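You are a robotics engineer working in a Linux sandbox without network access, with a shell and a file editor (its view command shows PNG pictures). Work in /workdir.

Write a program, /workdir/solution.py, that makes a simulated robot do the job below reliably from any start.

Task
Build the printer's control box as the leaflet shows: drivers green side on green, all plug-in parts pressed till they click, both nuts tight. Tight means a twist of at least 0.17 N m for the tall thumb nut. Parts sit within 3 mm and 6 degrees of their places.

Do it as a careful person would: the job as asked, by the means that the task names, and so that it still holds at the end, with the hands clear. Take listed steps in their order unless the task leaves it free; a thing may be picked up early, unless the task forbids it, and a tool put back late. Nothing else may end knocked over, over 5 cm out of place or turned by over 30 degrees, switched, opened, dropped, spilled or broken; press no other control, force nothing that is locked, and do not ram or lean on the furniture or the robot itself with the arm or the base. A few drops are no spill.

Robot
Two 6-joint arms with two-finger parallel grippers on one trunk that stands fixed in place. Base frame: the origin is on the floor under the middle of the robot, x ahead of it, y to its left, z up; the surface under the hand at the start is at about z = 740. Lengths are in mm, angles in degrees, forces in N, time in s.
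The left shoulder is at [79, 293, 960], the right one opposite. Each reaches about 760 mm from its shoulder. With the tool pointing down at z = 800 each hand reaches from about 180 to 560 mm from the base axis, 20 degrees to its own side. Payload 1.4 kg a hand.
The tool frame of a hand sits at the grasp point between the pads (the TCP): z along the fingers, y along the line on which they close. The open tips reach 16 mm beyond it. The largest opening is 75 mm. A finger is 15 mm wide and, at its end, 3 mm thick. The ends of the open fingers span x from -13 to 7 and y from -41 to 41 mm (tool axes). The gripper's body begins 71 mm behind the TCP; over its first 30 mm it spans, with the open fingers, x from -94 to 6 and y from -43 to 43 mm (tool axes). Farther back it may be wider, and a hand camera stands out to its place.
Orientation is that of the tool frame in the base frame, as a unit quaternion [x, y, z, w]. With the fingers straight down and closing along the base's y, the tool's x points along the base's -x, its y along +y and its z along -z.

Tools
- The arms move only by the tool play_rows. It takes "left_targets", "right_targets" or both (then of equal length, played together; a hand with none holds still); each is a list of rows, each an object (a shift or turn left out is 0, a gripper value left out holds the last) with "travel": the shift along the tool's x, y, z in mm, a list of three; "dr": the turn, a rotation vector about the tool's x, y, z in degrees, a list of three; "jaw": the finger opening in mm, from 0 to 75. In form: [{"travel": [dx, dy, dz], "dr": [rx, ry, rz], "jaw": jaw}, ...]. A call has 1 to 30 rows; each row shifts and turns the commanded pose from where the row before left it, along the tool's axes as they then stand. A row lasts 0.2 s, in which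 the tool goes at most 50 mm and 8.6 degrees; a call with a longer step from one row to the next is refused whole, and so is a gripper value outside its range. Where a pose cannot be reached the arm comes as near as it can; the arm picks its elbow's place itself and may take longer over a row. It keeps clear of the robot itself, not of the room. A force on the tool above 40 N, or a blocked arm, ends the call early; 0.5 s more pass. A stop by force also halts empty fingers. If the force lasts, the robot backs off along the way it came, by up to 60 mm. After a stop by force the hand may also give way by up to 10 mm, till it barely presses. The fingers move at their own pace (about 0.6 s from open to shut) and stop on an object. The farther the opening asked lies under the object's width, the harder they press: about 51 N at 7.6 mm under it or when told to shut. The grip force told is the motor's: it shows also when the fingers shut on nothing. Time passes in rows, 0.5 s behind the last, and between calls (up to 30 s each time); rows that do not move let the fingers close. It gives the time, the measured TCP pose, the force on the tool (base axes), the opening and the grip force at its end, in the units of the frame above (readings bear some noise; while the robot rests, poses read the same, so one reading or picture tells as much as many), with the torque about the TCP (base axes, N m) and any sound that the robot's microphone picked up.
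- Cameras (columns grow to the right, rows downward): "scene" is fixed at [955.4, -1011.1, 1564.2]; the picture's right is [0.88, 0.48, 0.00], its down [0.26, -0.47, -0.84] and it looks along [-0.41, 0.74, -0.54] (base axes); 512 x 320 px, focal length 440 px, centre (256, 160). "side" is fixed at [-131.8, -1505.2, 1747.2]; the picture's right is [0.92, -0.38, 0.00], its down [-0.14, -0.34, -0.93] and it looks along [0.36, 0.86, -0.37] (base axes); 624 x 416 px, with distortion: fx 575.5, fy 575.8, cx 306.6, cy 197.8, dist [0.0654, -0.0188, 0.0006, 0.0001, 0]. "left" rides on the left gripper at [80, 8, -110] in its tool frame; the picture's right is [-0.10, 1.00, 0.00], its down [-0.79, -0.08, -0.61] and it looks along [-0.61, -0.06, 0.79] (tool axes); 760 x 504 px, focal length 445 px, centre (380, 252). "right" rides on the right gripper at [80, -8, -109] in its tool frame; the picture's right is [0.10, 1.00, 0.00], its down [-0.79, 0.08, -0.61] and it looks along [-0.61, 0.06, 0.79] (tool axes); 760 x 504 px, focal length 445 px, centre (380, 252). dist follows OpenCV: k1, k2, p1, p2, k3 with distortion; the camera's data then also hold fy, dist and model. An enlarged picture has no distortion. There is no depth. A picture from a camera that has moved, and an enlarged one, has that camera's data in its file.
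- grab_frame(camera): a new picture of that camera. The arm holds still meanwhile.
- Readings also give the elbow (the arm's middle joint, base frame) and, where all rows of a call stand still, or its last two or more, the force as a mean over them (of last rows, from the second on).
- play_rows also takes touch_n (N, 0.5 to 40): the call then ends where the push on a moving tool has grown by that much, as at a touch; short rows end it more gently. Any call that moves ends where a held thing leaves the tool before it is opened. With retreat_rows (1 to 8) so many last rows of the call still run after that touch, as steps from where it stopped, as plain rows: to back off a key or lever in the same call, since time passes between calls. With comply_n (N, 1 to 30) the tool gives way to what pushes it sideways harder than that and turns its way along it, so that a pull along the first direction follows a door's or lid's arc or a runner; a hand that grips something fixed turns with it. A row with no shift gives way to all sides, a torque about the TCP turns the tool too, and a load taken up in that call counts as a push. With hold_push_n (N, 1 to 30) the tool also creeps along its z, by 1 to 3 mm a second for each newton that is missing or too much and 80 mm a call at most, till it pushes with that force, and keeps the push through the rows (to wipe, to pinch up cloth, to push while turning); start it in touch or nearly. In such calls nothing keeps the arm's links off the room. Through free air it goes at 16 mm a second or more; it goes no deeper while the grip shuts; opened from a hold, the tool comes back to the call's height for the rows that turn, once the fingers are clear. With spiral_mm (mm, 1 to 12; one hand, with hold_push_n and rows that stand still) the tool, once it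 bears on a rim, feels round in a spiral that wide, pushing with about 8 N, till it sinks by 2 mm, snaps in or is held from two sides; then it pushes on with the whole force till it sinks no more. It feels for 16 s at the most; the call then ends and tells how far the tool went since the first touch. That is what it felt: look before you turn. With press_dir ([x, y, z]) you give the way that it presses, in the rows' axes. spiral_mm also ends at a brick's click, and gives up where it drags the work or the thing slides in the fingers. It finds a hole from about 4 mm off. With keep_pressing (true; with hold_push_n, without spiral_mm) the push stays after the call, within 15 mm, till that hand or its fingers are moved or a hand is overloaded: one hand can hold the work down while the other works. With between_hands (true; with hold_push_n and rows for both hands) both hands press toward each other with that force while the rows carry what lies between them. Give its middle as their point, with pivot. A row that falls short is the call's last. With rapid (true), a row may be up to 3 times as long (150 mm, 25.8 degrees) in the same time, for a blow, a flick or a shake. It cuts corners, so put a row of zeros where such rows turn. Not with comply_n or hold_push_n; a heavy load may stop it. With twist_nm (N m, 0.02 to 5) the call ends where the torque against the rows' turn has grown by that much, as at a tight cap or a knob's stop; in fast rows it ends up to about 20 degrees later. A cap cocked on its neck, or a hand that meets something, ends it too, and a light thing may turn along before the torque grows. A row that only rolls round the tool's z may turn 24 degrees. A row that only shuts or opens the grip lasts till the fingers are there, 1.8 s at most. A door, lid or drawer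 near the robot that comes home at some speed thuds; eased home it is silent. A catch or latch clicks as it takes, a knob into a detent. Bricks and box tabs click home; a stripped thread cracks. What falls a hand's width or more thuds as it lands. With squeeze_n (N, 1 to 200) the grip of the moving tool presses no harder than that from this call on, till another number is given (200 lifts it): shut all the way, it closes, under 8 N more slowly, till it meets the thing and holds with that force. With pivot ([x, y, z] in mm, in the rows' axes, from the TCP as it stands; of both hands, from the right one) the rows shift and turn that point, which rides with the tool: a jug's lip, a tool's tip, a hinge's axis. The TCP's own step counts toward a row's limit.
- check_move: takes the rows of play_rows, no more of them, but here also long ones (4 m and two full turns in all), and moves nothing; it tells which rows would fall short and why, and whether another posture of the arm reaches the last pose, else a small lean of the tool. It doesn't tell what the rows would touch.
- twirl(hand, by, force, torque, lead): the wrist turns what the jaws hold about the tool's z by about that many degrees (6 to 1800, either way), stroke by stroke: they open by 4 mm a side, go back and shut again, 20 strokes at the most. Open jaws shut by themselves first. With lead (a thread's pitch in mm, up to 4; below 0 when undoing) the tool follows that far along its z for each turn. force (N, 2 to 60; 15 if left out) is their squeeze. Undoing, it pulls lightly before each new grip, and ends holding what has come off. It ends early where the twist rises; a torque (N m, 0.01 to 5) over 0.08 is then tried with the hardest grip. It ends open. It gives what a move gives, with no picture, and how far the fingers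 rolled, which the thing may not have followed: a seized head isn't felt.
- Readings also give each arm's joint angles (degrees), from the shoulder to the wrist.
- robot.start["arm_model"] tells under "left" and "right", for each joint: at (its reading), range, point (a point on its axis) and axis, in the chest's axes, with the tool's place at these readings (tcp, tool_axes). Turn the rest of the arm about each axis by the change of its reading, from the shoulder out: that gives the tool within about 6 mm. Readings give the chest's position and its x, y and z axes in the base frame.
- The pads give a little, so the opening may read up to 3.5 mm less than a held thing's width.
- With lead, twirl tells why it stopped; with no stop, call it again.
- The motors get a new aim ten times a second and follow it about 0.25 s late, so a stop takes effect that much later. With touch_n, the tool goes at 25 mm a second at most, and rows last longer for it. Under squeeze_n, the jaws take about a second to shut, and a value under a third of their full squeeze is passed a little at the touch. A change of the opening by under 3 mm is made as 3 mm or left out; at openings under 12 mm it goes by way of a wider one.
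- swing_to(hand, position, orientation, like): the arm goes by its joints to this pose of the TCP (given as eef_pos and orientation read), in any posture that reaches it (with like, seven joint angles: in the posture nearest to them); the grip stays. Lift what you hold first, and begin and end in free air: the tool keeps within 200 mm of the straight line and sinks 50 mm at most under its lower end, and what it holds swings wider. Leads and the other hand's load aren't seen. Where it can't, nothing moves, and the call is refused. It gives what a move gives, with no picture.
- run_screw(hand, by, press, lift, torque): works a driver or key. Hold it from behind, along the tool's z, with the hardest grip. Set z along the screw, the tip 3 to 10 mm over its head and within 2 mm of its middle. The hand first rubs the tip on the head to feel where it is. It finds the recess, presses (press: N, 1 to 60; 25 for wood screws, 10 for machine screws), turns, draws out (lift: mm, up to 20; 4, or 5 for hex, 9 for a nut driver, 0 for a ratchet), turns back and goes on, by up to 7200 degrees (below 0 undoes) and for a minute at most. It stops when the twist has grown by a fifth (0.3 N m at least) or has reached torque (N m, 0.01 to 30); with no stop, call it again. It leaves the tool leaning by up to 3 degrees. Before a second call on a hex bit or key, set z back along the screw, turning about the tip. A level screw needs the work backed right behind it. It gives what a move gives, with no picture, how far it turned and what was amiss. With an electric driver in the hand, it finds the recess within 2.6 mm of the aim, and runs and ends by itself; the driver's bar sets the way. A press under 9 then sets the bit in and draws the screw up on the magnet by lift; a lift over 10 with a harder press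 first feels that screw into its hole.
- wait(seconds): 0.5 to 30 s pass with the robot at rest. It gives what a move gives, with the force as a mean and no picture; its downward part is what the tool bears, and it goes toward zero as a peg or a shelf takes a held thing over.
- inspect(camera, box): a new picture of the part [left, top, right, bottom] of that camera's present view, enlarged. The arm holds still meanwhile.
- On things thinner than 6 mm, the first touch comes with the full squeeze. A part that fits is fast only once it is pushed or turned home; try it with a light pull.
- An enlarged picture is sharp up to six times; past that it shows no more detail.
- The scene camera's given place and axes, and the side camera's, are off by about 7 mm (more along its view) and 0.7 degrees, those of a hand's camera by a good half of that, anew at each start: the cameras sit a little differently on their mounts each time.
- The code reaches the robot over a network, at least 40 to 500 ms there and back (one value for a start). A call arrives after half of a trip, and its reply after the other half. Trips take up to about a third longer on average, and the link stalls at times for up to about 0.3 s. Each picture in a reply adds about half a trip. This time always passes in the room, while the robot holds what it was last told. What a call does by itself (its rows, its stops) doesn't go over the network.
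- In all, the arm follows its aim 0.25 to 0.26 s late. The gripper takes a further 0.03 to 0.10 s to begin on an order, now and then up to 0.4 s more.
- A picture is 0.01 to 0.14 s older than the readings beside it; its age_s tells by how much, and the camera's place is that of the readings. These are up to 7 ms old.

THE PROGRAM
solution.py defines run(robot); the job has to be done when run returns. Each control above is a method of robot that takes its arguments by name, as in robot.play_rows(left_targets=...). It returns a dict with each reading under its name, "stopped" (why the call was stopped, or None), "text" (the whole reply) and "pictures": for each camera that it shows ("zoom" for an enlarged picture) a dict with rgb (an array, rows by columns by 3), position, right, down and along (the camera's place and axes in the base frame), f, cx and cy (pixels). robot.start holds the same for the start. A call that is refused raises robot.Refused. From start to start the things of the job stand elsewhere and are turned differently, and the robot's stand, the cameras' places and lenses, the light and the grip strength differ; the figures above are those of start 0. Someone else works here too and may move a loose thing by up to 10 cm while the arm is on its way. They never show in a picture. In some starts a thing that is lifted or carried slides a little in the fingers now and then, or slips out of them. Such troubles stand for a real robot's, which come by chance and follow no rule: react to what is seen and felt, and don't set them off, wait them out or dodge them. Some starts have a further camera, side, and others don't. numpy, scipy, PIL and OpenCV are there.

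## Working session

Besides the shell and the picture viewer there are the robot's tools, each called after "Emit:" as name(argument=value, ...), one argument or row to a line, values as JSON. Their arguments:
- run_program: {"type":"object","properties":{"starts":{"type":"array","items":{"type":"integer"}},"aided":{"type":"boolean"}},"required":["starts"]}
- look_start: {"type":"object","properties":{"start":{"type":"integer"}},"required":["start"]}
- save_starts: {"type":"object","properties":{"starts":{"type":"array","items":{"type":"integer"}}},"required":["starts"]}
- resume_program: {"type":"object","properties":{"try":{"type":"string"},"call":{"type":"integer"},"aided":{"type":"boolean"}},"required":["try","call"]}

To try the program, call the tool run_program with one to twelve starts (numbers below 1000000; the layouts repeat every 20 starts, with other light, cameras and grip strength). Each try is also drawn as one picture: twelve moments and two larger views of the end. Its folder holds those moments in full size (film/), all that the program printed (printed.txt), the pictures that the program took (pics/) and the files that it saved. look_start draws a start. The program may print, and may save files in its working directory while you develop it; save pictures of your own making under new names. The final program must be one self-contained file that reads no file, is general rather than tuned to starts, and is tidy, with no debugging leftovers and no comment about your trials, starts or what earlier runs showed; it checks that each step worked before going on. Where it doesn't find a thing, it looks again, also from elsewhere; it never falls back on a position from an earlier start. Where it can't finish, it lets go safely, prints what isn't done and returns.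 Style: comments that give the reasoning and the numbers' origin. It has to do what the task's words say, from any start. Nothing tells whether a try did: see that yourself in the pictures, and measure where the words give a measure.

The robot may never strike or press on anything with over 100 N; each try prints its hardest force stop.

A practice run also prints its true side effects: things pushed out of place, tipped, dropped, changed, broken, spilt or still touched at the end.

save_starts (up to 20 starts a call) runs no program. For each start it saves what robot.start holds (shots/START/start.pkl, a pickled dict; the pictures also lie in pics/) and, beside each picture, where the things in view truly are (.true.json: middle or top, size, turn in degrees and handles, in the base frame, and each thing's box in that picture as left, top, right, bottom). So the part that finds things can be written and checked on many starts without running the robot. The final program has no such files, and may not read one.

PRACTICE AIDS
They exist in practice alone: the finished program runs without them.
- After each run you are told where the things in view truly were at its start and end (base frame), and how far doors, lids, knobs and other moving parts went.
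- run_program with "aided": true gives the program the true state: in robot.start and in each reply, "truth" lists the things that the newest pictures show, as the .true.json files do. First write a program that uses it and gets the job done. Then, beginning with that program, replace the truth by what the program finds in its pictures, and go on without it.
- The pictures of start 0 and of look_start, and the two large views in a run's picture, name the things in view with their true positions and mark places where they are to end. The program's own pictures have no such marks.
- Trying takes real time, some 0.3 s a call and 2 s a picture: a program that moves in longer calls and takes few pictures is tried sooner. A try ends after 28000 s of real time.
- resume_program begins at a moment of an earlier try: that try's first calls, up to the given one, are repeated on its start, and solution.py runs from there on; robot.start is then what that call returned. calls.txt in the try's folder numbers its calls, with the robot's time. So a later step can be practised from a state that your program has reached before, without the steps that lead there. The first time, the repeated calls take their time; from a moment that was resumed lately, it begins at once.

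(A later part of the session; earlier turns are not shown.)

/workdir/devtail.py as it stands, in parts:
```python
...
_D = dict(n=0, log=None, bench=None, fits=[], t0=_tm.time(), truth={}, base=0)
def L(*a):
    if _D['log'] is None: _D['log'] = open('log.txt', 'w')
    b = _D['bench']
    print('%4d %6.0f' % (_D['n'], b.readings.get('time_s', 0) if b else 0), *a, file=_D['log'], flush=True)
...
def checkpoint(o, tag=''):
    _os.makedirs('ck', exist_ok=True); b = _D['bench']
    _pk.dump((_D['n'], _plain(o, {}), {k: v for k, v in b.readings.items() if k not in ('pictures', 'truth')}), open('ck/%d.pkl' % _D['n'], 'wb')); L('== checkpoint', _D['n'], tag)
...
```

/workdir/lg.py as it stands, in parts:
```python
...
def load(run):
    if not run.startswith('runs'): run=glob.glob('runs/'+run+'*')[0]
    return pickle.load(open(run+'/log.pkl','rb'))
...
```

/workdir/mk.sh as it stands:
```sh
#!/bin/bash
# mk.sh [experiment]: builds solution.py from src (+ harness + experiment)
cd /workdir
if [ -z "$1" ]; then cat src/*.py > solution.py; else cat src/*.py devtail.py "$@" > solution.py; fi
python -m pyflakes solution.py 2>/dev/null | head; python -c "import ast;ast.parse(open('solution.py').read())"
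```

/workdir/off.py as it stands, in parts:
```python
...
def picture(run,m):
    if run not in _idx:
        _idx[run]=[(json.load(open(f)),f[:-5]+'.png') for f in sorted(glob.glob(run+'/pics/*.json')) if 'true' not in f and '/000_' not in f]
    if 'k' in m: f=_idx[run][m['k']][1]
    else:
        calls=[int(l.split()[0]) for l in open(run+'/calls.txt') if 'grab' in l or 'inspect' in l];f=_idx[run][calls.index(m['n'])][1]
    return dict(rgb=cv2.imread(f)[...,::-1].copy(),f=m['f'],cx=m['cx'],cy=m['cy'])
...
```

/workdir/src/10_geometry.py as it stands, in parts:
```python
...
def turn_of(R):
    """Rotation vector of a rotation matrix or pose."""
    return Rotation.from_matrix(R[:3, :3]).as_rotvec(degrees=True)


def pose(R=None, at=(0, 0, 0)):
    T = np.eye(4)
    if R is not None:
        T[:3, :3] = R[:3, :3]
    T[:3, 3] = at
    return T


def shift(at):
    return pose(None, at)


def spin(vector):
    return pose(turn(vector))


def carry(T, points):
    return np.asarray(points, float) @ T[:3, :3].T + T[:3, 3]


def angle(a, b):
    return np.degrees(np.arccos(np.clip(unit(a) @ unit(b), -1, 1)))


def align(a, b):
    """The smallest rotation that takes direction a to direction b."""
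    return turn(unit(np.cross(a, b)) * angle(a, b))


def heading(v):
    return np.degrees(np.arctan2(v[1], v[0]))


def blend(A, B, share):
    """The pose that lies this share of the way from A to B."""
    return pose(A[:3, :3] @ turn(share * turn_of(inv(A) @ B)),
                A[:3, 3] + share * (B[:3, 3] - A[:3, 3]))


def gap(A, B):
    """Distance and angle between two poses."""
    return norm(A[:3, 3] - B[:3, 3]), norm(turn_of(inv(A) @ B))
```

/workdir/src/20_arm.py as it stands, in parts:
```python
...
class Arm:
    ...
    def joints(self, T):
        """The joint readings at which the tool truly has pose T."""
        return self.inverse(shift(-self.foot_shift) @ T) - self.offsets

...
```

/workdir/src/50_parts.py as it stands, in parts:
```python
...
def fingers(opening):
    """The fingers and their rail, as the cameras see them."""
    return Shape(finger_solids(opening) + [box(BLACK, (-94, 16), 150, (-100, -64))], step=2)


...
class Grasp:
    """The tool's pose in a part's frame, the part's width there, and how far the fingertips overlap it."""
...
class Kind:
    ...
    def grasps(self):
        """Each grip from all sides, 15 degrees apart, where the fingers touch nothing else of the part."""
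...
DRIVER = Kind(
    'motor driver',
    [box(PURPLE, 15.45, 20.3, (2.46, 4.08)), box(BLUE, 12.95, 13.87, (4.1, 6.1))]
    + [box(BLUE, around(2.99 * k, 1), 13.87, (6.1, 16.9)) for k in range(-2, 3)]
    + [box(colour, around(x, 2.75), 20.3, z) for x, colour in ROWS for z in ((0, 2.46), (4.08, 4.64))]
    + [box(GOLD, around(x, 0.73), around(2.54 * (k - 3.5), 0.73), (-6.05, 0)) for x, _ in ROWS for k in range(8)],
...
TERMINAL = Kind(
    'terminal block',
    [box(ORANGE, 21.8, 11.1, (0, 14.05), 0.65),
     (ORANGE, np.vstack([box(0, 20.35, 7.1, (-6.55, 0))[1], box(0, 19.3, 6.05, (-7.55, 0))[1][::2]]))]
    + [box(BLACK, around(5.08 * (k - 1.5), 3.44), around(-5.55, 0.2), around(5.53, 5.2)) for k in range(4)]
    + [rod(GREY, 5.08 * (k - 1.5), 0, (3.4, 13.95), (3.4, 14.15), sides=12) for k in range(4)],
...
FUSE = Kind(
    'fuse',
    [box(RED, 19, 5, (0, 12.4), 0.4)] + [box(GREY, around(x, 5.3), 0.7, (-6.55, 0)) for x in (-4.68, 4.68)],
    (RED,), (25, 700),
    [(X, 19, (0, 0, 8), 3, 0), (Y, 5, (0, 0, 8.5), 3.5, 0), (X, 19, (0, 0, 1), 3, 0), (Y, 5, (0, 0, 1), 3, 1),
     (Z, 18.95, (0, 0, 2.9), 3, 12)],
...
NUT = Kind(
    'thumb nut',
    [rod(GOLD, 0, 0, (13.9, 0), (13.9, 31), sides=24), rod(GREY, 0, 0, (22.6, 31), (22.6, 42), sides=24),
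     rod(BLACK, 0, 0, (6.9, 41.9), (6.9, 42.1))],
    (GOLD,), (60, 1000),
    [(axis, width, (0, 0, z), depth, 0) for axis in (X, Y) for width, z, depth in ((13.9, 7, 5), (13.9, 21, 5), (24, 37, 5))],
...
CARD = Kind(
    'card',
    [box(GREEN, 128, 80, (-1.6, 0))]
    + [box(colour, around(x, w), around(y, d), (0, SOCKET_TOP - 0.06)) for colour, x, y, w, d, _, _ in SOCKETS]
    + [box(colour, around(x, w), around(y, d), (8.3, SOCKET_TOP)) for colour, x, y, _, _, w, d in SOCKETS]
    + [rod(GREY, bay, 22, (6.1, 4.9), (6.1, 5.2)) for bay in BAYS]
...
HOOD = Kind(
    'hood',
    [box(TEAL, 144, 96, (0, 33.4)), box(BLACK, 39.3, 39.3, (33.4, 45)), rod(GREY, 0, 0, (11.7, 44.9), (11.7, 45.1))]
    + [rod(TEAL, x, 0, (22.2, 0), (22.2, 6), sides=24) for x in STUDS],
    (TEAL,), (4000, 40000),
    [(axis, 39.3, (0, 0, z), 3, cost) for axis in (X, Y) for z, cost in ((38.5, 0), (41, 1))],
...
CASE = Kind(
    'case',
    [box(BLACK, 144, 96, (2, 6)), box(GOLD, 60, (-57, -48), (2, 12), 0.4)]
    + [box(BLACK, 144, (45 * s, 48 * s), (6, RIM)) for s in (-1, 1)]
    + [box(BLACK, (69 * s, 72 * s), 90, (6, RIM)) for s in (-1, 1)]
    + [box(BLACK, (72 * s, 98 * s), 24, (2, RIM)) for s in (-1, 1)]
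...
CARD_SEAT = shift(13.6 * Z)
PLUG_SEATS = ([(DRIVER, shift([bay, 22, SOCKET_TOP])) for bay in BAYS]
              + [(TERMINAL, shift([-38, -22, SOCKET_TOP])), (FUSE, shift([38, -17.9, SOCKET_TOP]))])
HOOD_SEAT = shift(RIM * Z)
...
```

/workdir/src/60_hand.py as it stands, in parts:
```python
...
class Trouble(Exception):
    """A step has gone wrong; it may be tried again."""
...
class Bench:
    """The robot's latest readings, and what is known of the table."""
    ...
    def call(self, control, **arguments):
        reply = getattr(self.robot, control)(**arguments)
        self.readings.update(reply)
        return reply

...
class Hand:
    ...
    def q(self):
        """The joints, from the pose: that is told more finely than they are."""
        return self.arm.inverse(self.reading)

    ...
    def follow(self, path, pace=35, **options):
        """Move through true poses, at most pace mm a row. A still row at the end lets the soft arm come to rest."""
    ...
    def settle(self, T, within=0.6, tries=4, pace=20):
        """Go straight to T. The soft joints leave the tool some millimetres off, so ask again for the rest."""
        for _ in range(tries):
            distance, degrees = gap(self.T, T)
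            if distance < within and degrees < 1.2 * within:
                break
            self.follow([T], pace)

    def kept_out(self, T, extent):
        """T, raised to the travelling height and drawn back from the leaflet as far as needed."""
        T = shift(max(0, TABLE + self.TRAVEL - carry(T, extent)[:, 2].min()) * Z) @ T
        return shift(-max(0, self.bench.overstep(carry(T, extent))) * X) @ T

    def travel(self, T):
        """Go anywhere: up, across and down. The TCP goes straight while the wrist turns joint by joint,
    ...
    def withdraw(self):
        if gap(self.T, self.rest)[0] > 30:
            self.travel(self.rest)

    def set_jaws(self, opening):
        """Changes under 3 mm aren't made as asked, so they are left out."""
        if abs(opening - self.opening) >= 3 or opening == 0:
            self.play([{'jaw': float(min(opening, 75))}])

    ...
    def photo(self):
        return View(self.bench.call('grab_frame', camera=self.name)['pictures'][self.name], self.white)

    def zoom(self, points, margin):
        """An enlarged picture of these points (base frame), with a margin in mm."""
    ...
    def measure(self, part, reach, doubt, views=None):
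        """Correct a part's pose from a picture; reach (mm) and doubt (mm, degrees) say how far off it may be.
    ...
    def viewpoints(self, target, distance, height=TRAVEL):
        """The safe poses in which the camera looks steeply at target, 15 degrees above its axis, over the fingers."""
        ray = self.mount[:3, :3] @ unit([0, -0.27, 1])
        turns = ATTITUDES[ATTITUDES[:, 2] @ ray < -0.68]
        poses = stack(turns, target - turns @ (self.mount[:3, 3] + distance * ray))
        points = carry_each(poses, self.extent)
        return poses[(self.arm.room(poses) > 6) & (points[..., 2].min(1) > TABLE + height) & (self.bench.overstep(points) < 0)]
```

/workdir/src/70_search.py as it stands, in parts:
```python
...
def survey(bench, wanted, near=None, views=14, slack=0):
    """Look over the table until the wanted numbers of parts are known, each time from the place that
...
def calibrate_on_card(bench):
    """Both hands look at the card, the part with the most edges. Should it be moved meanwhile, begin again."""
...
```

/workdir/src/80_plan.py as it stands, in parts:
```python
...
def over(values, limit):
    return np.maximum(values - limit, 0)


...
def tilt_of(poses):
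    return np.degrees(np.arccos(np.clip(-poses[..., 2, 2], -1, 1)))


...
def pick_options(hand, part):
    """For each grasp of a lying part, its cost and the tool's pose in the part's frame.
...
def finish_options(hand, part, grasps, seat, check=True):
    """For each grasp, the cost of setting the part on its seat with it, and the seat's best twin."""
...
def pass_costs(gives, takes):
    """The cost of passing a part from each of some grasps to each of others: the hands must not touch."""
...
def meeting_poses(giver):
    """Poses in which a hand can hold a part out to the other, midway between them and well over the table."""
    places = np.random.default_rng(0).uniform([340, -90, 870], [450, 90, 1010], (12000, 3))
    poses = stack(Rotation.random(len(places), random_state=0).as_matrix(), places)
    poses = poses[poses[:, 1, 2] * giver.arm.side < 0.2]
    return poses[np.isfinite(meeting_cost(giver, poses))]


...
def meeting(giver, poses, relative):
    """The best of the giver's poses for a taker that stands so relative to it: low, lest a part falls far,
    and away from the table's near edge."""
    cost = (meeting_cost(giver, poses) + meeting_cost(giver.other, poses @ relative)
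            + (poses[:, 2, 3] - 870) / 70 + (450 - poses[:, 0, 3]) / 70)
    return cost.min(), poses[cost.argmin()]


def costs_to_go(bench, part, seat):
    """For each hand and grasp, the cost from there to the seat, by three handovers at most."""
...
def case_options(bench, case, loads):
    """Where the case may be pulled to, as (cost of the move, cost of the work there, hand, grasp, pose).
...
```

```bash
cd /workdir && cat > src/85_skills.py <<'EOF'


# ---------------------------------------------------------------------------
# Skills: taking, passing, and setting down
# ---------------------------------------------------------------------------

def look_at(hand, part, reach=15, doubt=(20, 10)):
    """Measure a lying part from close by; glare may spoil a view, so try up to three."""
    hand.other.withdraw()
    hand.set_jaws(75)
    poses = hand.viewpoints(part.middle, 220 + part.kind.shape.radius)
    if not len(poses):
        poses = hand.viewpoints(part.middle, 390)
    cost = np.abs(hand.arm.joints(poses) - hand.q).max(1) / 4 + tilt_of(poses)
    for _ in range(min(3, len(poses))):
        T = poses[cost.argmin()]
        hand.travel(T)
        if hand.measure(part, reach, doubt):
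            return True
        cost += 3 * over(130, norm((poses @ hand.mount - T @ hand.mount)[:, :3, 3], axis=1))
    return False


def close_in(hand, part, grasp):
    """Bring the open fingers round a part in steps. After each the part is measured anew by this
    hand's own camera, so the arm's errors drop out."""
    hand.travel(part.T @ grasp.T @ shift(-STANDOFF * Z))
    hand.set_jaws(grasp.width + 2 * PLAY)
    passed = part is hand.other.load
    seen = 0
    for back in (STANDOFF, 24, 9):
        hand.settle(part.T @ grasp.T @ shift(-back * Z), 1.5 if back > 20 else 0.8, tries=2)
        before = part.T
        seen += bool(hand.measure(part, 4 if seen else 14, (3 if seen else 8, 3 if passed or seen else 8)))
        if gap(before, part.T)[1] > 12 or back < STANDOFF and not seen:
            raise Trouble(f'the {part.kind.name} is not where it was')
    hand.settle(part.T @ grasp.T @ shift(-4 * Z), 0.6, tries=3)
    hand.settle(part.T @ grasp.T, 0.8, tries=2)


def grip(hand, part, grasp):
    """Shut the fingers. The pads give by up to 3.5 mm; they centre the part and line it up."""
    hand.set_jaws(0)
    if not max(grasp.width - 4.5, 0.8) < hand.opening < grasp.width + 2:
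        raise Trouble(f'the {hand.name} hand missed the {part.kind.name}')
    T, axis = inv(part.T) @ hand.T @ shift(12 * Z), np.round(grasp.T[:3, 1])
    middle = carry(grasp.T, 12 * Z)
    T = pose(align(T[:3, 1], axis) @ T[:3, :3], T[:3, 3] + axis * ((middle - T[:3, 3]) @ axis))
    hand.load, hand.hold = part, Grasp(T @ shift(-12 * Z), grasp.width, grasp.depth)


def let_go(hand, back=STANDOFF, play=PLAY):
    hand.load = None
    hand.set_jaws(hand.hold.width + 2 * play)
    hand.follow([hand.T @ shift(-back * Z)], pace=12)


def check_load(hand):
    """Measure how the load sits in the fingers; turn the hand a little if the light spoils the picture."""
    part = hand.load
    for _ in range(3):
        if hand.measure(part, 6, (4, 10)):
            return
        hand.travel(hand.T @ spin(-25 * np.sign(hand.q[5]) * hand.arm.side * Z))
    raise Trouble(f'the {part.kind.name} does not show in the {hand.name} hand')


def pick(hand, part, grasp):
    hand.other.withdraw()
    part.failed.append(grasp)
    close_in(hand, part, grasp)
    grip(hand, part, grasp)
    part.failed.pop()
    hand.follow([shift(25 * Z) @ hand.T], pace=10)
    hand.follow([hand.kept_out(hand.T, hand.extent)])
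    check_load(hand)


def hand_over(giver, grasp, T):
    """The giver holds its load out at pose T, and the other hand takes it with this grasp."""
    taker, part = giver.other, giver.load
    taker.withdraw()
    giver.travel(T)
    giver.settle(T, 3, tries=1)
    check_load(giver)
    close_in(taker, part, grasp)
    grip(taker, part, grasp)
    let_go(giver, STANDOFF + 15)
    giver.withdraw()
    check_load(taker)


def descend(hand, base, seat, heights, looks=()):
    """Lower the load over its seat on base, height by height. Each step also makes up for what the
    last one missed sideways; as the joints keep their way of turning, friction stays the same."""
    for height in heights:
        hand.follow([shift(height * Z) @ base.T @ seat @ hand.hold.T], pace=10)
        if height in looks:
            near = hand.zoom(np.vstack([hand.load.corners, shift(-height * Z)[:3, 3] + hand.load.corners]), 4)
            hand.measure(hand.load, 3, (2, 3), [near])
            views = [hand.zoom(base.corners, 8), near] if hand.load.kind.small else [hand.photo()]
            hand.measure(base, 8, ((4, 4, 3), (1, 1, 2)), views)


def offset(hand, base, seat):
    """The load's pose relative to its seat, as the readings have it."""
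    return inv(base.T @ seat) @ hand.load.T
EOF
cat > src/90_job.py <<'EOF'


# ---------------------------------------------------------------------------
# The job
# ---------------------------------------------------------------------------

WANTED = {CASE: 1, CARD: 1, HOOD: 1, DRIVER: 4, TERMINAL: 1, FUSE: 1, NUT: 2}


class Job:
    def __init__(self, robot):
        self.bench = Bench(robot)

    def loose(self, kind):
        return [part for part in self.bench.parts if part.kind is kind and part not in self.bench.built]

    def known(self, kind):
        return next(part for part in self.bench.parts if part.kind is kind)

    def stage_case(self, loads):
        bench, case = self.bench, self.known(CASE)
        for attempt in range(4):
            options = case_options(bench, case, loads)
            move, work, hand, i, goal = min(options, key=lambda option: option[0] * (1 + attempt) + option[1])
            L('stage', options[0][1], move, work, hand and hand.name, goal[:3, 3], heading(goal[:3, 0]))
            if hand is None:
                return
            grasp = Grasp(pick_options(hand, case)[1][i], CASE.grasps[i].width)
            hand.other.withdraw()
            close_in(hand, case, grasp)
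            grip(hand, case, grasp)
            start, held = case.T, inv(case.T) @ hand.T
            n = int(max(gap(start, goal)[0] / 12, gap(start, goal)[1] / 4)) + 1
            hand.follow([blend(start, goal, (k + 1) / n) @ held for k in range(n)], pace=20)
            hand.settle(goal @ held, 3, tries=2)
            let_go(hand, play=15)
            bench.move(case, goal)
            look_at(hand, case, 40, ((20, 20, 2), (0.3, 0.3, 15)))

    def fetch(self, kind, seat):
        """Get a part of this kind into a hand, held so that it can be set on seat (base frame)."""
        bench = self.bench
        hand = next((hand for hand in bench.hands if hand.load), None)
        if hand is None:
            best = None
            for part in self.loose(kind):
                to_go = costs_to_go(bench, part, seat)
                for hand in bench.hands:
                    costs, poses = pick_options(hand, part)
                    i = (costs + to_go[hand]).argmin()
                    if best is None or costs[i] + to_go[hand][i] < best[0]:
                        best = costs[i] + to_go[hand][i], hand, part, Grasp(poses[i], kind.grasps[i].width), costs[i]
            L('pick', best[0], best[4], best[1].name, best[2].middle, desc(best[3]))
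            hand = best[1]
            pick(*best[1:4])
        for _ in range(5):
            part = hand.load
            costs, seats = finish_options(hand, part, [hand.hold], seat)
            if not kind.small:
                return hand, seats[0]
            onward = pass_costs([hand.hold], kind.grasps)[0] + costs_to_go(bench, part, seat)[hand.other]
            L('holding', desc(hand.hold), 'finish', costs[0], 'onward', onward.min())
            if costs[0] <= onward.min():
                return hand, seats[0]
            poses, options = meeting_poses(hand), []
            for i in np.argsort(onward)[:12]:
                cost, T = meeting(hand, poses, inv(hand.hold.T) @ kind.grasps[i].T)
                options.append((onward[i] + cost, kind.grasps[i], T))
            cost, grasp, T = min(options, key=lambda option: option[0])
            L('pass', cost, desc(grasp), T[:3, 3], T[:3, 2] * 100)
            hand_over(hand, grasp, T)
            hand = hand.other
EOF
cat >> devtail.py <<'EOF'
def desc(g): return 'w%.0f pad%s a%+.0f'%(g.width,carry(g.T,[1,0,12]),angle(g.T[:3,2],-Z)*np.sign(g.T[2,0]+1e-6))
def off(hand, base, seat):
    D = offset(hand, base, seat); return 'off %s %s' % (D[:3, 3], turn_of(D))
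def peek(cam, at, half=60, tag='peek'):
    """a zoom of the scene camera, for the record only"""
    p = _D['robot'].start['pictures'].get(cam) or _D.get('scene'); d = np.array(at) - p['position']
    u = np.array([d @ p['right'], d @ p['down']]) / (d @ p['along']) * p['f'] + [p['cx'], p['cy']]
    _D['bench'].call('inspect', camera=cam, box=[float(v) for v in (u[0] - half, u[1] - half * .625, u[0] + half, u[1] + half * .625)])
def tru(name):
    return [(t['centre'], t['yaw'], t['tilt']) for t in _D['bench'].readings.get('truth', []) if name in t['name']]
EOF
cat > ex/s2.py <<'EOF'
def run(robot):
    _D['robot']=robot
    job=Job(robot);bench=job.bench
    calibrate_on_card(bench)
    miss=survey(bench,WANTED)
    case,card,hood=job.known(CASE),job.known(CARD),job.known(HOOD);bench.built=[case]
    checkpoint(job,'surveyed')
    job.stage_case([(card,CARD_SEAT),(hood,HOOD_SEAT)])
    checkpoint(job,'staged')
    hand,seat=job.fetch(CARD,case.T@CARD_SEAT)
    checkpoint(job,'card held')
    hand.travel(shift(60*Z)@seat@hand.hold.T)
    descend(hand,case,CARD_SEAT,(50,30,),(50,30))
    for h in (20,14,10,8,6,3,0,-2):
        descend(hand,case,CARD_SEAT,(h,),(10,));L(h,off(hand,case,CARD_SEAT))
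    let_go(hand)
    look_at(hand,card,8);bench.built=[];hand.measure(case,5,((4,4,2),(.3,.3,3)));D=inv(case.T@CARD_SEAT)@card.T
    bench.built=[case,card]
    print('card',D[:3,3],turn_of(D),tru('controller'))
    checkpoint(job,'card placed')
    seat=PLUG_SEATS[0][1]
    hand,S=job.fetch(DRIVER,card.T@seat)
    checkpoint(job,'driver held')
    hand.travel(shift(40*Z)@S@hand.hold.T)
    for h in (30,22,16,12,9.5,8):
        descend(hand,card,seat,(h,),(22,12,8));L(h,off(hand,card,seat))
    checkpoint(job,'driver over')
    print('missing',[k.name for k in miss],_D['n'],bench.readings['time_s'],round(_tm.time()-_D['t0']))
EOF
./mk.sh ex/s2.py; cat > lo.sh <<'EOF'
#!/bin/bash
# lo.sh run [from [to]] [-m]: the log without (or with -m: with) the motion lines
f=$(ls -d /workdir/runs/$1)/log.txt; a=${2:-0}; b=${3:-99999}
awk -v a=$a -v b=$b -v m=$4 '$1>=a && $1<=b && (m=="-m" || $3!=".")' $f | sed 's/array//g; s/np.float64//g; s/  */ /g; s/\[ /[/g; s/ \]/]/g' | cut -c1-${W:-190}
EOF
chmod +x lo.sh
```

```text
(no output)
```

Emit:
run_program(
  starts=[0,13],
  aided=true,
)

```text
start 0: the program ran to its end; ended at 368 s after 208 calls; force stops 0; side effects: control driver1 is still touched; picture: runs/010_start0/film.png
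truly, at the start (base frame, mm): controller case middle [560.0, 50.0, 754.0], turned -90.0 degrees; controller card middle [543.0, -188.0, 760.0], turned -13.0 degrees; fan hood middle [494.0, 377.0, 768.0], turned -105.0 degrees; motor driver middle [449.0, -290.0, 757.0], turned -75.0 degrees; motor driver middle [406.0, -347.0, 757.0], turned -7.0 degrees; motor driver middle [450.0, -318.0, 757.0], turned 61.0 degrees; motor driver middle [572.0, -282.0, 748.0], turned -150.0 degrees; flat fuse middle [362.0, -220.0, 749.0], turned -52.0 degrees; terminal block middle [401.0, -269.0, 757.0], turned -86.0 degrees; tall thumb nut middle [506.0, 180.0, 754.0], turned -73.0 degrees; tall thumb nut middle [353.0, 366.0, 756.0], turned 106.0 degrees; fan hood board middle [439.0, 330.0, 743.0], turned -90.0 degrees; circuit parts board middle [459.0, -235.0, 747.0], turned -86.0 degrees
truly, at the end (base frame, mm): controller case middle [365.0, 44.0, 754.0], turned -106.0 degrees; controller card middle [371.0, 65.0, 766.0], turned -104.0 degrees; fan hood middle [494.0, 380.0, 768.0], turned -106.0 degrees; motor driver middle [449.0, -290.0, 757.0], turned -75.0 degrees; motor driver middle [395.0, 71.0, 783.0], turned -104.0 degrees; motor driver middle [450.0, -318.0, 757.0], turned 61.0 degrees; motor driver middle [572.0, -282.0, 748.0], turned -150.0 degrees; flat fuse middle [362.0, -220.0, 749.0], turned -52.0 degrees; terminal block middle [401.0, -269.0, 757.0], turned -86.0 degrees; tall thumb nut middle [376.0, 173.0, 750.0], turned -131.0 degrees; tall thumb nut middle [355.0, 371.0, 756.0], turned 47.0 degrees; fan hood board middle [438.0, 335.0, 743.0], turned -91.0 degrees; circuit parts board middle [459.0, -235.0, 747.0], turned -86.0 degrees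; control box leaflet middle [780.0, 43.0, 873.0], turned -78.0 degrees
card [ 8.9 -1.1 16.5] [-0.4  6.4  1.9] [([365.0, 44.0, 754.0], -106.0, 0), ([371.0, 65.0, 766.0], -104.0, 11)]
missing [] 208 367.3 523

start 13: the program ran to its end; ended at 383 s after 203 calls; force stops 0; side effects: control driver1 is still touched; picture: runs/010_start13/film.png
truly, at the start (base frame, mm): controller case middle [391.0, 101.0, 754.0], turned 33.0 degrees; controller card middle [419.0, -131.0, 757.0], turned -46.0 degrees; fan hood middle [371.0, 417.0, 768.0], turned -138.0 degrees; motor driver middle [235.0, -318.0, 757.0], turned -139.0 degrees; motor driver middle [278.0, -297.0, 757.0], turned 117.0 degrees; motor driver middle [174.0, -211.0, 748.0], turned 149.0 degrees; motor driver middle [330.0, -292.0, 758.0], turned -91.0 degrees; flat fuse middle [206.0, -121.0, 746.0], turned 1.0 degrees; terminal block middle [234.0, -269.0, 751.0], turned 166.0 degrees; tall thumb nut middle [204.0, 214.0, 750.0], turned 52.0 degrees; tall thumb nut middle [223.0, 396.0, 753.0], turned -109.0 degrees; circuit parts board middle [310.0, -180.0, 747.0], turned -90.0 degrees; fan hood board middle [314.0, 406.0, 743.0], turned -82.0 degrees; control box leaflet middle [643.0, 130.0, 873.0], turned -92.0 degrees
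truly, at the end (base frame, mm): controller case middle [391.0, 101.0, 754.0], turned 33.0 degrees; controller card middle [389.0, 105.0, 761.0], turned 33.0 degrees; fan hood middle [371.0, 417.0, 768.0], turned -138.0 degrees; motor driver middle [235.0, -318.0, 757.0], turned -139.0 degrees; motor driver middle [341.0, 100.0, 776.0], turned 33.0 degrees; motor driver middle [174.0, -211.0, 748.0], turned 149.0 degrees; motor driver middle [330.0, -292.0, 758.0], turned -91.0 degrees; flat fuse middle [206.0, -121.0, 746.0], turned 1.0 degrees; terminal block middle [234.0, -269.0, 751.0], turned 166.0 degrees; tall thumb nut middle [204.0, 214.0, 750.0], turned 52.0 degrees; tall thumb nut middle [223.0, 396.0, 753.0], turned -109.0 degrees; circuit parts board middle [310.0, -180.0, 747.0], turned -90.0 degrees; control box leaflet middle [643.0, 130.0, 873.0], turned -92.0 degrees; fan hood board middle [314.0, 406.0, 743.0], turned -82.0 degrees; orange t-shirt middle [511.0, -472.0, 776.0], its own corners (two of the hem, then the upper outer ends) [[516.0, -551.0, 745.0], [507.0, -479.0, 745.0], [609.0, -422.0, 745.0], [434.0, -527.0, 745.0]], the middle of its top edge [534.0, -388.0, 749.0], 21% lying open; laundry bin middle [520.0, -475.0, 782.0], turned 0.0 degrees
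card [ 0.5 -0.   0.4] [ 0.5 -0.1  0. ] [([391.0, 101.0, 754.0], 33.0, 0), ([389.0, 105.0, 761.0], 33.0, 0)]
missing ['motor driver'] 203 382.3 517
```

```bash
cd /workdir; n=$(grep surveyed runs/010_start0/log.txt | awk '{print $1}'); ./lo.sh 010_start0 $n | cut -c1-175
```

```text
 82 170 identify r motor driver OK [397.8 -345.7 751.4] q0.42 a0.77 n689 low 6 vs truth [-1.8 1.5 0.6] yaw -8/-7 tilt 180/180
 82 170 == checkpoint 82 surveyed
 82 170 stage 98.58666227336434 4.19535013836053 4.156942483975931 left [390. 53.1 738.5] -105.19768098654178
 88 190 measure l case OK q0.32 a0.41 n548 moved(tool) [-12. 4.6 -0.4] [2.8 5.7 1.3] vs truth [-4.7 14.9 -2.7] yaw -91/-90 tilt 6/0
 91 193 measure l case BAD q0.27 a0.35 n501 moved(tool) [1.9 -3. 3.2] [1.5 1.3 0.4] vs truth [-1.6 12. -4.8] yaw -91/-90 tilt 8/0
 94 195 measure l case BAD q0.27 a0.34 n511 moved(tool) [4.4 -0.9 3.9] [1. 1.7 0.6] vs truth [-3.8 9.4 -4.7] yaw -91/-90 tilt 8/0
 108 214 measure l case OK q0.39 a0.57 n605 moved(tool) [15.5 7.2 12.4] [0. -0. 1.2] vs truth [2.2 6.7 -12.5] yaw -106/-106 tilt 0/0
 108 214 stage 3.938731336146397 0 3.938731336146397 None [373.5 48.4 726.] -106.41669812533013
 108 214 == checkpoint 108 staged
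 108 214 pick 2.036672298803353 1.0926048841115077 right [543.5 -184.4 758.4] w20 pad[-0. -12. 9.] a+15
 113 228 measure r card OK q0.40 a0.60 n658 moved(tool) [-3.7 -1.1 -2.3] [-0.4 -0.3 0.2] vs truth [-1.3 -0.2 -0.] yaw -13/-13 tilt 10/9
 116 231 measure r card OK q0.41 a0.59 n665 moved(tool) [0.9 -1. 0.1] [-0. -0.1 -0.2] vs truth [-2. 0.9 0.2] yaw -13/-13 tilt 10/9
 119 234 measure r card OK q0.41 a0.59 n680 moved(tool) [1.3 -0.4 -0.2] [0.1 -0.1 -0.] vs truth [-2. 2.2 0.7] yaw -13/-13 tilt 10/9
 128 243 measure r card OK q0.44 a0.59 n672 moved(tool) [-0.6 0.1 0.8] [-0.1 0.3 -0.2] vs truth [-0.9 1.4 0.3] yaw -13/-13 tilt 10/9
 128 243 == checkpoint 128 card held
 133 260 measure r card OK q0.44 a0.71 n637 moved(tool) [-0.4 -0.1 1.3] [0.5 -3.1 0.2] vs truth [2.7 2.4 1.1] yaw -107/-107 tilt 3/2
 134 260 measure r case OK q0.26 a0.52 n224 moved(tool) [-2.7 -1.4 -0.9] [-0. -0. -0.2] vs truth [-0.1 8.9 -12.2] yaw -106/-106 tilt 0/0
 136 262 measure r card OK q0.44 a0.73 n635 moved(tool) [0. 0. -0.] [0. -0.2 0.] vs truth [0.9 3.2 1.7] yaw -106/-106 tilt 1/1
 137 262 measure r case BAD q0.22 a0.39 n256 moved(tool) [0. 7.8 -1.] [-0.1 0. -0.2] vs truth [-2.5 1.4 -11.2] yaw -106/-106 tilt 0/0
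 138 265 20 off [-1.1 0.9 22.1] [0.7 0.1 0.1]
 139 266 14 off [-3.2 4.4 20.3] [1.7 1.1 -0.7]
 141 267 measure r card OK q0.45 a0.70 n642 moved(tool) [-0.2 -0.2 0.2] [1.6 -1.3 0.3] vs truth [1.5 1.2 -1.4] yaw -107/-106 tilt 2/3
 142 267 measure r case BAD q0.34 a0.38 n343 moved(tool) [1.2 9.9 -2.] [-0.2 -0.2 -0.1] vs truth [-2.6 -0.7 -11.] yaw -106/-106 tilt 0/0
 142 267 10 off [-3. 3.7 17.6] [0.5 2.1 -0.4]
 143 270 8 off [-1.9 4.5 13.4] [1.7 0.9 -0.2]
 144 271 6 off [-0.8 5.1 10.9] [1.8 -0.2 -0.2]
 145 272 3 off [1.2 4.5 8.] [1.7 -0.3 -0.1]
 146 273 0 off [2.6 4.4 4.9] [1.6 -0.7 -0.]
 147 274 -2 off [2.4 3.8 3.6] [1.6 -0.9 -0.1]
 152 280 measure r card BAD q0.13 a0.45 n694 moved(tool) [-6.5 6.4 -8.8] [0.5 1.6 -0.4] vs truth [-5.1 -21.6 -6.5] yaw -106/-104 tilt 3/11
 154 284 measure r card OK q0.24 a0.51 n626 moved(tool) [6.8 5.6 -12.8] [-1.1 -7.4 -2.1] vs truth [-3.5 -23.4 -2.5] yaw -104/-104 tilt 6/11
 155 284 measure r case BAD q0.20 a0.44 n376 moved(tool) [-2. -1.1 -2.4] [-0. 0. -0.2] vs truth [3.3 9.6 -9.8] yaw -106/-106 tilt 0/0
 155 284 == checkpoint 155 card placed
 155 284 pick 12.165434950438515 1.835874892485966 right [404.2 -345.5 757.6] w20 pad[0.2 -0. 0.4] a+150
 159 298 measure r motor driver OK q0.69 a0.84 n658 moved(tool) [-0.5 0.2 -0.4] [-0.3 -0.1 -0.3] vs truth [-1.5 1.7 1.2] yaw -7/-7 tilt 180/180
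 161 300 measure r motor driver OK q0.67 a0.83 n676 moved(tool) [0.4 0. -0.3] [0.2 0.1 0.] vs truth [-2. 1.8 1.3] yaw -7/-7 tilt 180/180
 163 302 measure r motor driver OK q0.60 a0.82 n657 moved(tool) [1.2 -1. -0.4] [-0.1 -0.1 0.2] vs truth [-3.4 0.9 1.] yaw -8/-7 tilt 180/180
 171 310 measure r motor driver OK q0.54 a0.80 n652 moved(tool) [-2.1 0. -0.] [0.5 -0.2 -0.2] vs truth [-0.4 0.1 1.1] yaw -8/-7 tilt 179/180
 171 310 holding w20 pad[0.4 0. 1.3] a+150 finish inf onward 10.775467292970891
 171 310 pass 11.995556685956954 w13 pad[0. 0. 12.] a+0 [448.8 -32.5 943.1] [-14.3 89.1 -43.1]
 174 318 measure r motor driver OK q0.61 a0.89 n639 moved(tool) [-0. 0. 0.1] [-0.1 0.2 0.1] vs truth [2.3 0.9 1.8] yaw 136/137 tilt 85/86
 178 329 measure l motor driver OK q0.48 a0.79 n537 moved(tool) [-1.8 -1.8 -0.2] [-0.2 0.2 -0.5] vs truth [0.4 1. 0.2] yaw 141/137 tilt 85/86
 181 332 measure l motor driver OK q0.50 a0.84 n505 moved(tool) [0.5 -0.1 -0.] [-0.5 -0. 0.] vs truth [0.8 1.1 0.] yaw 144/137 tilt 86/86
 184 334 measure l motor driver OK q0.47 a0.82 n496 moved(tool) [-0.2 -0.4 0.5] [0.4 0.1 0.2] vs truth [0.6 0.6 -0.4] yaw 140/137 tilt 85/86
 194 348 measure l motor driver OK q0.53 a0.83 n488 moved(tool) [-0.4 -0.7 -0.] [0.1 -0.2 -0.1] vs truth [0.2 0.6 -0.1] yaw 140/136 tilt 85/85
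 194 348 holding w13 pad[-0.2 -0.5 11.6] a+0 finish 0.3269036823172371 onward 20.32956005795255
 194 348 == checkpoint 194 driver held
 197 359 30 off [-3.3 -2.4 27.4] [0. 0.2 0.1]
 199 360 measure l motor driver OK q0.46 a0.76 n487 moved(tool) [-0.1 -0. 0.2] [0.2 -0.3 0.] vs truth [0.4 4.2 -3.1] yaw -104/-104 tilt 6/7
 200 360 measure l card OK q0.27 a0.41 n974 moved(tool) [4.5 -0.2 3.2] [-0.5 0.6 1.4] vs truth [-7.9 -22.1 -5.7] yaw -106/-104 tilt 7/11
 200 360 22 off [-3.9 3.4 26.2] [1. -0.6 1.6]
 201 363 16 off [-2.1 1.4 16.9] [0.3 -0.2 0.5]
 203 364 measure l motor driver OK q0.51 a0.81 n486 moved(tool) [0. -0. -0.] [0.1 -0. -0.] vs truth [-1.2 2.8 -3.] yaw -106/-105 tilt 7/7
 204 364 measure l card OK q0.29 a0.41 n912 moved(tool) [0.6 -2.1 1.3] [-2. -0.1 -0.8] vs truth [-9. -23.7 -7.2] yaw -105/-104 tilt 9/11
 204 364 12 off [-3. 0.4 12.] [-0. -2.1 -0.9]
 205 366 9.5 off [-1.8 1.4 9.5] [0.1 -0.3 -0.9]
 207 367 measure l motor driver OK q0.50 a0.80 n483 moved(tool) [-0. 0. 0.1] [-0.1 -0. -0.] vs truth [-1.3 3.3 -3.4] yaw -105/-104 tilt 9/9
 208 367 measure l card OK q0.33 a0.42 n847 moved(tool) [0.1 0.6 -0.1] [-1. 0.2 -0.6] vs truth [-8.9 -23.1 -7.] yaw -104/-104 tilt 10/11
 208 367 8 off [-0.1 0.3 7.3] [0.2 -0.8 -0.2]
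 208 367 == checkpoint 208 driver over
```

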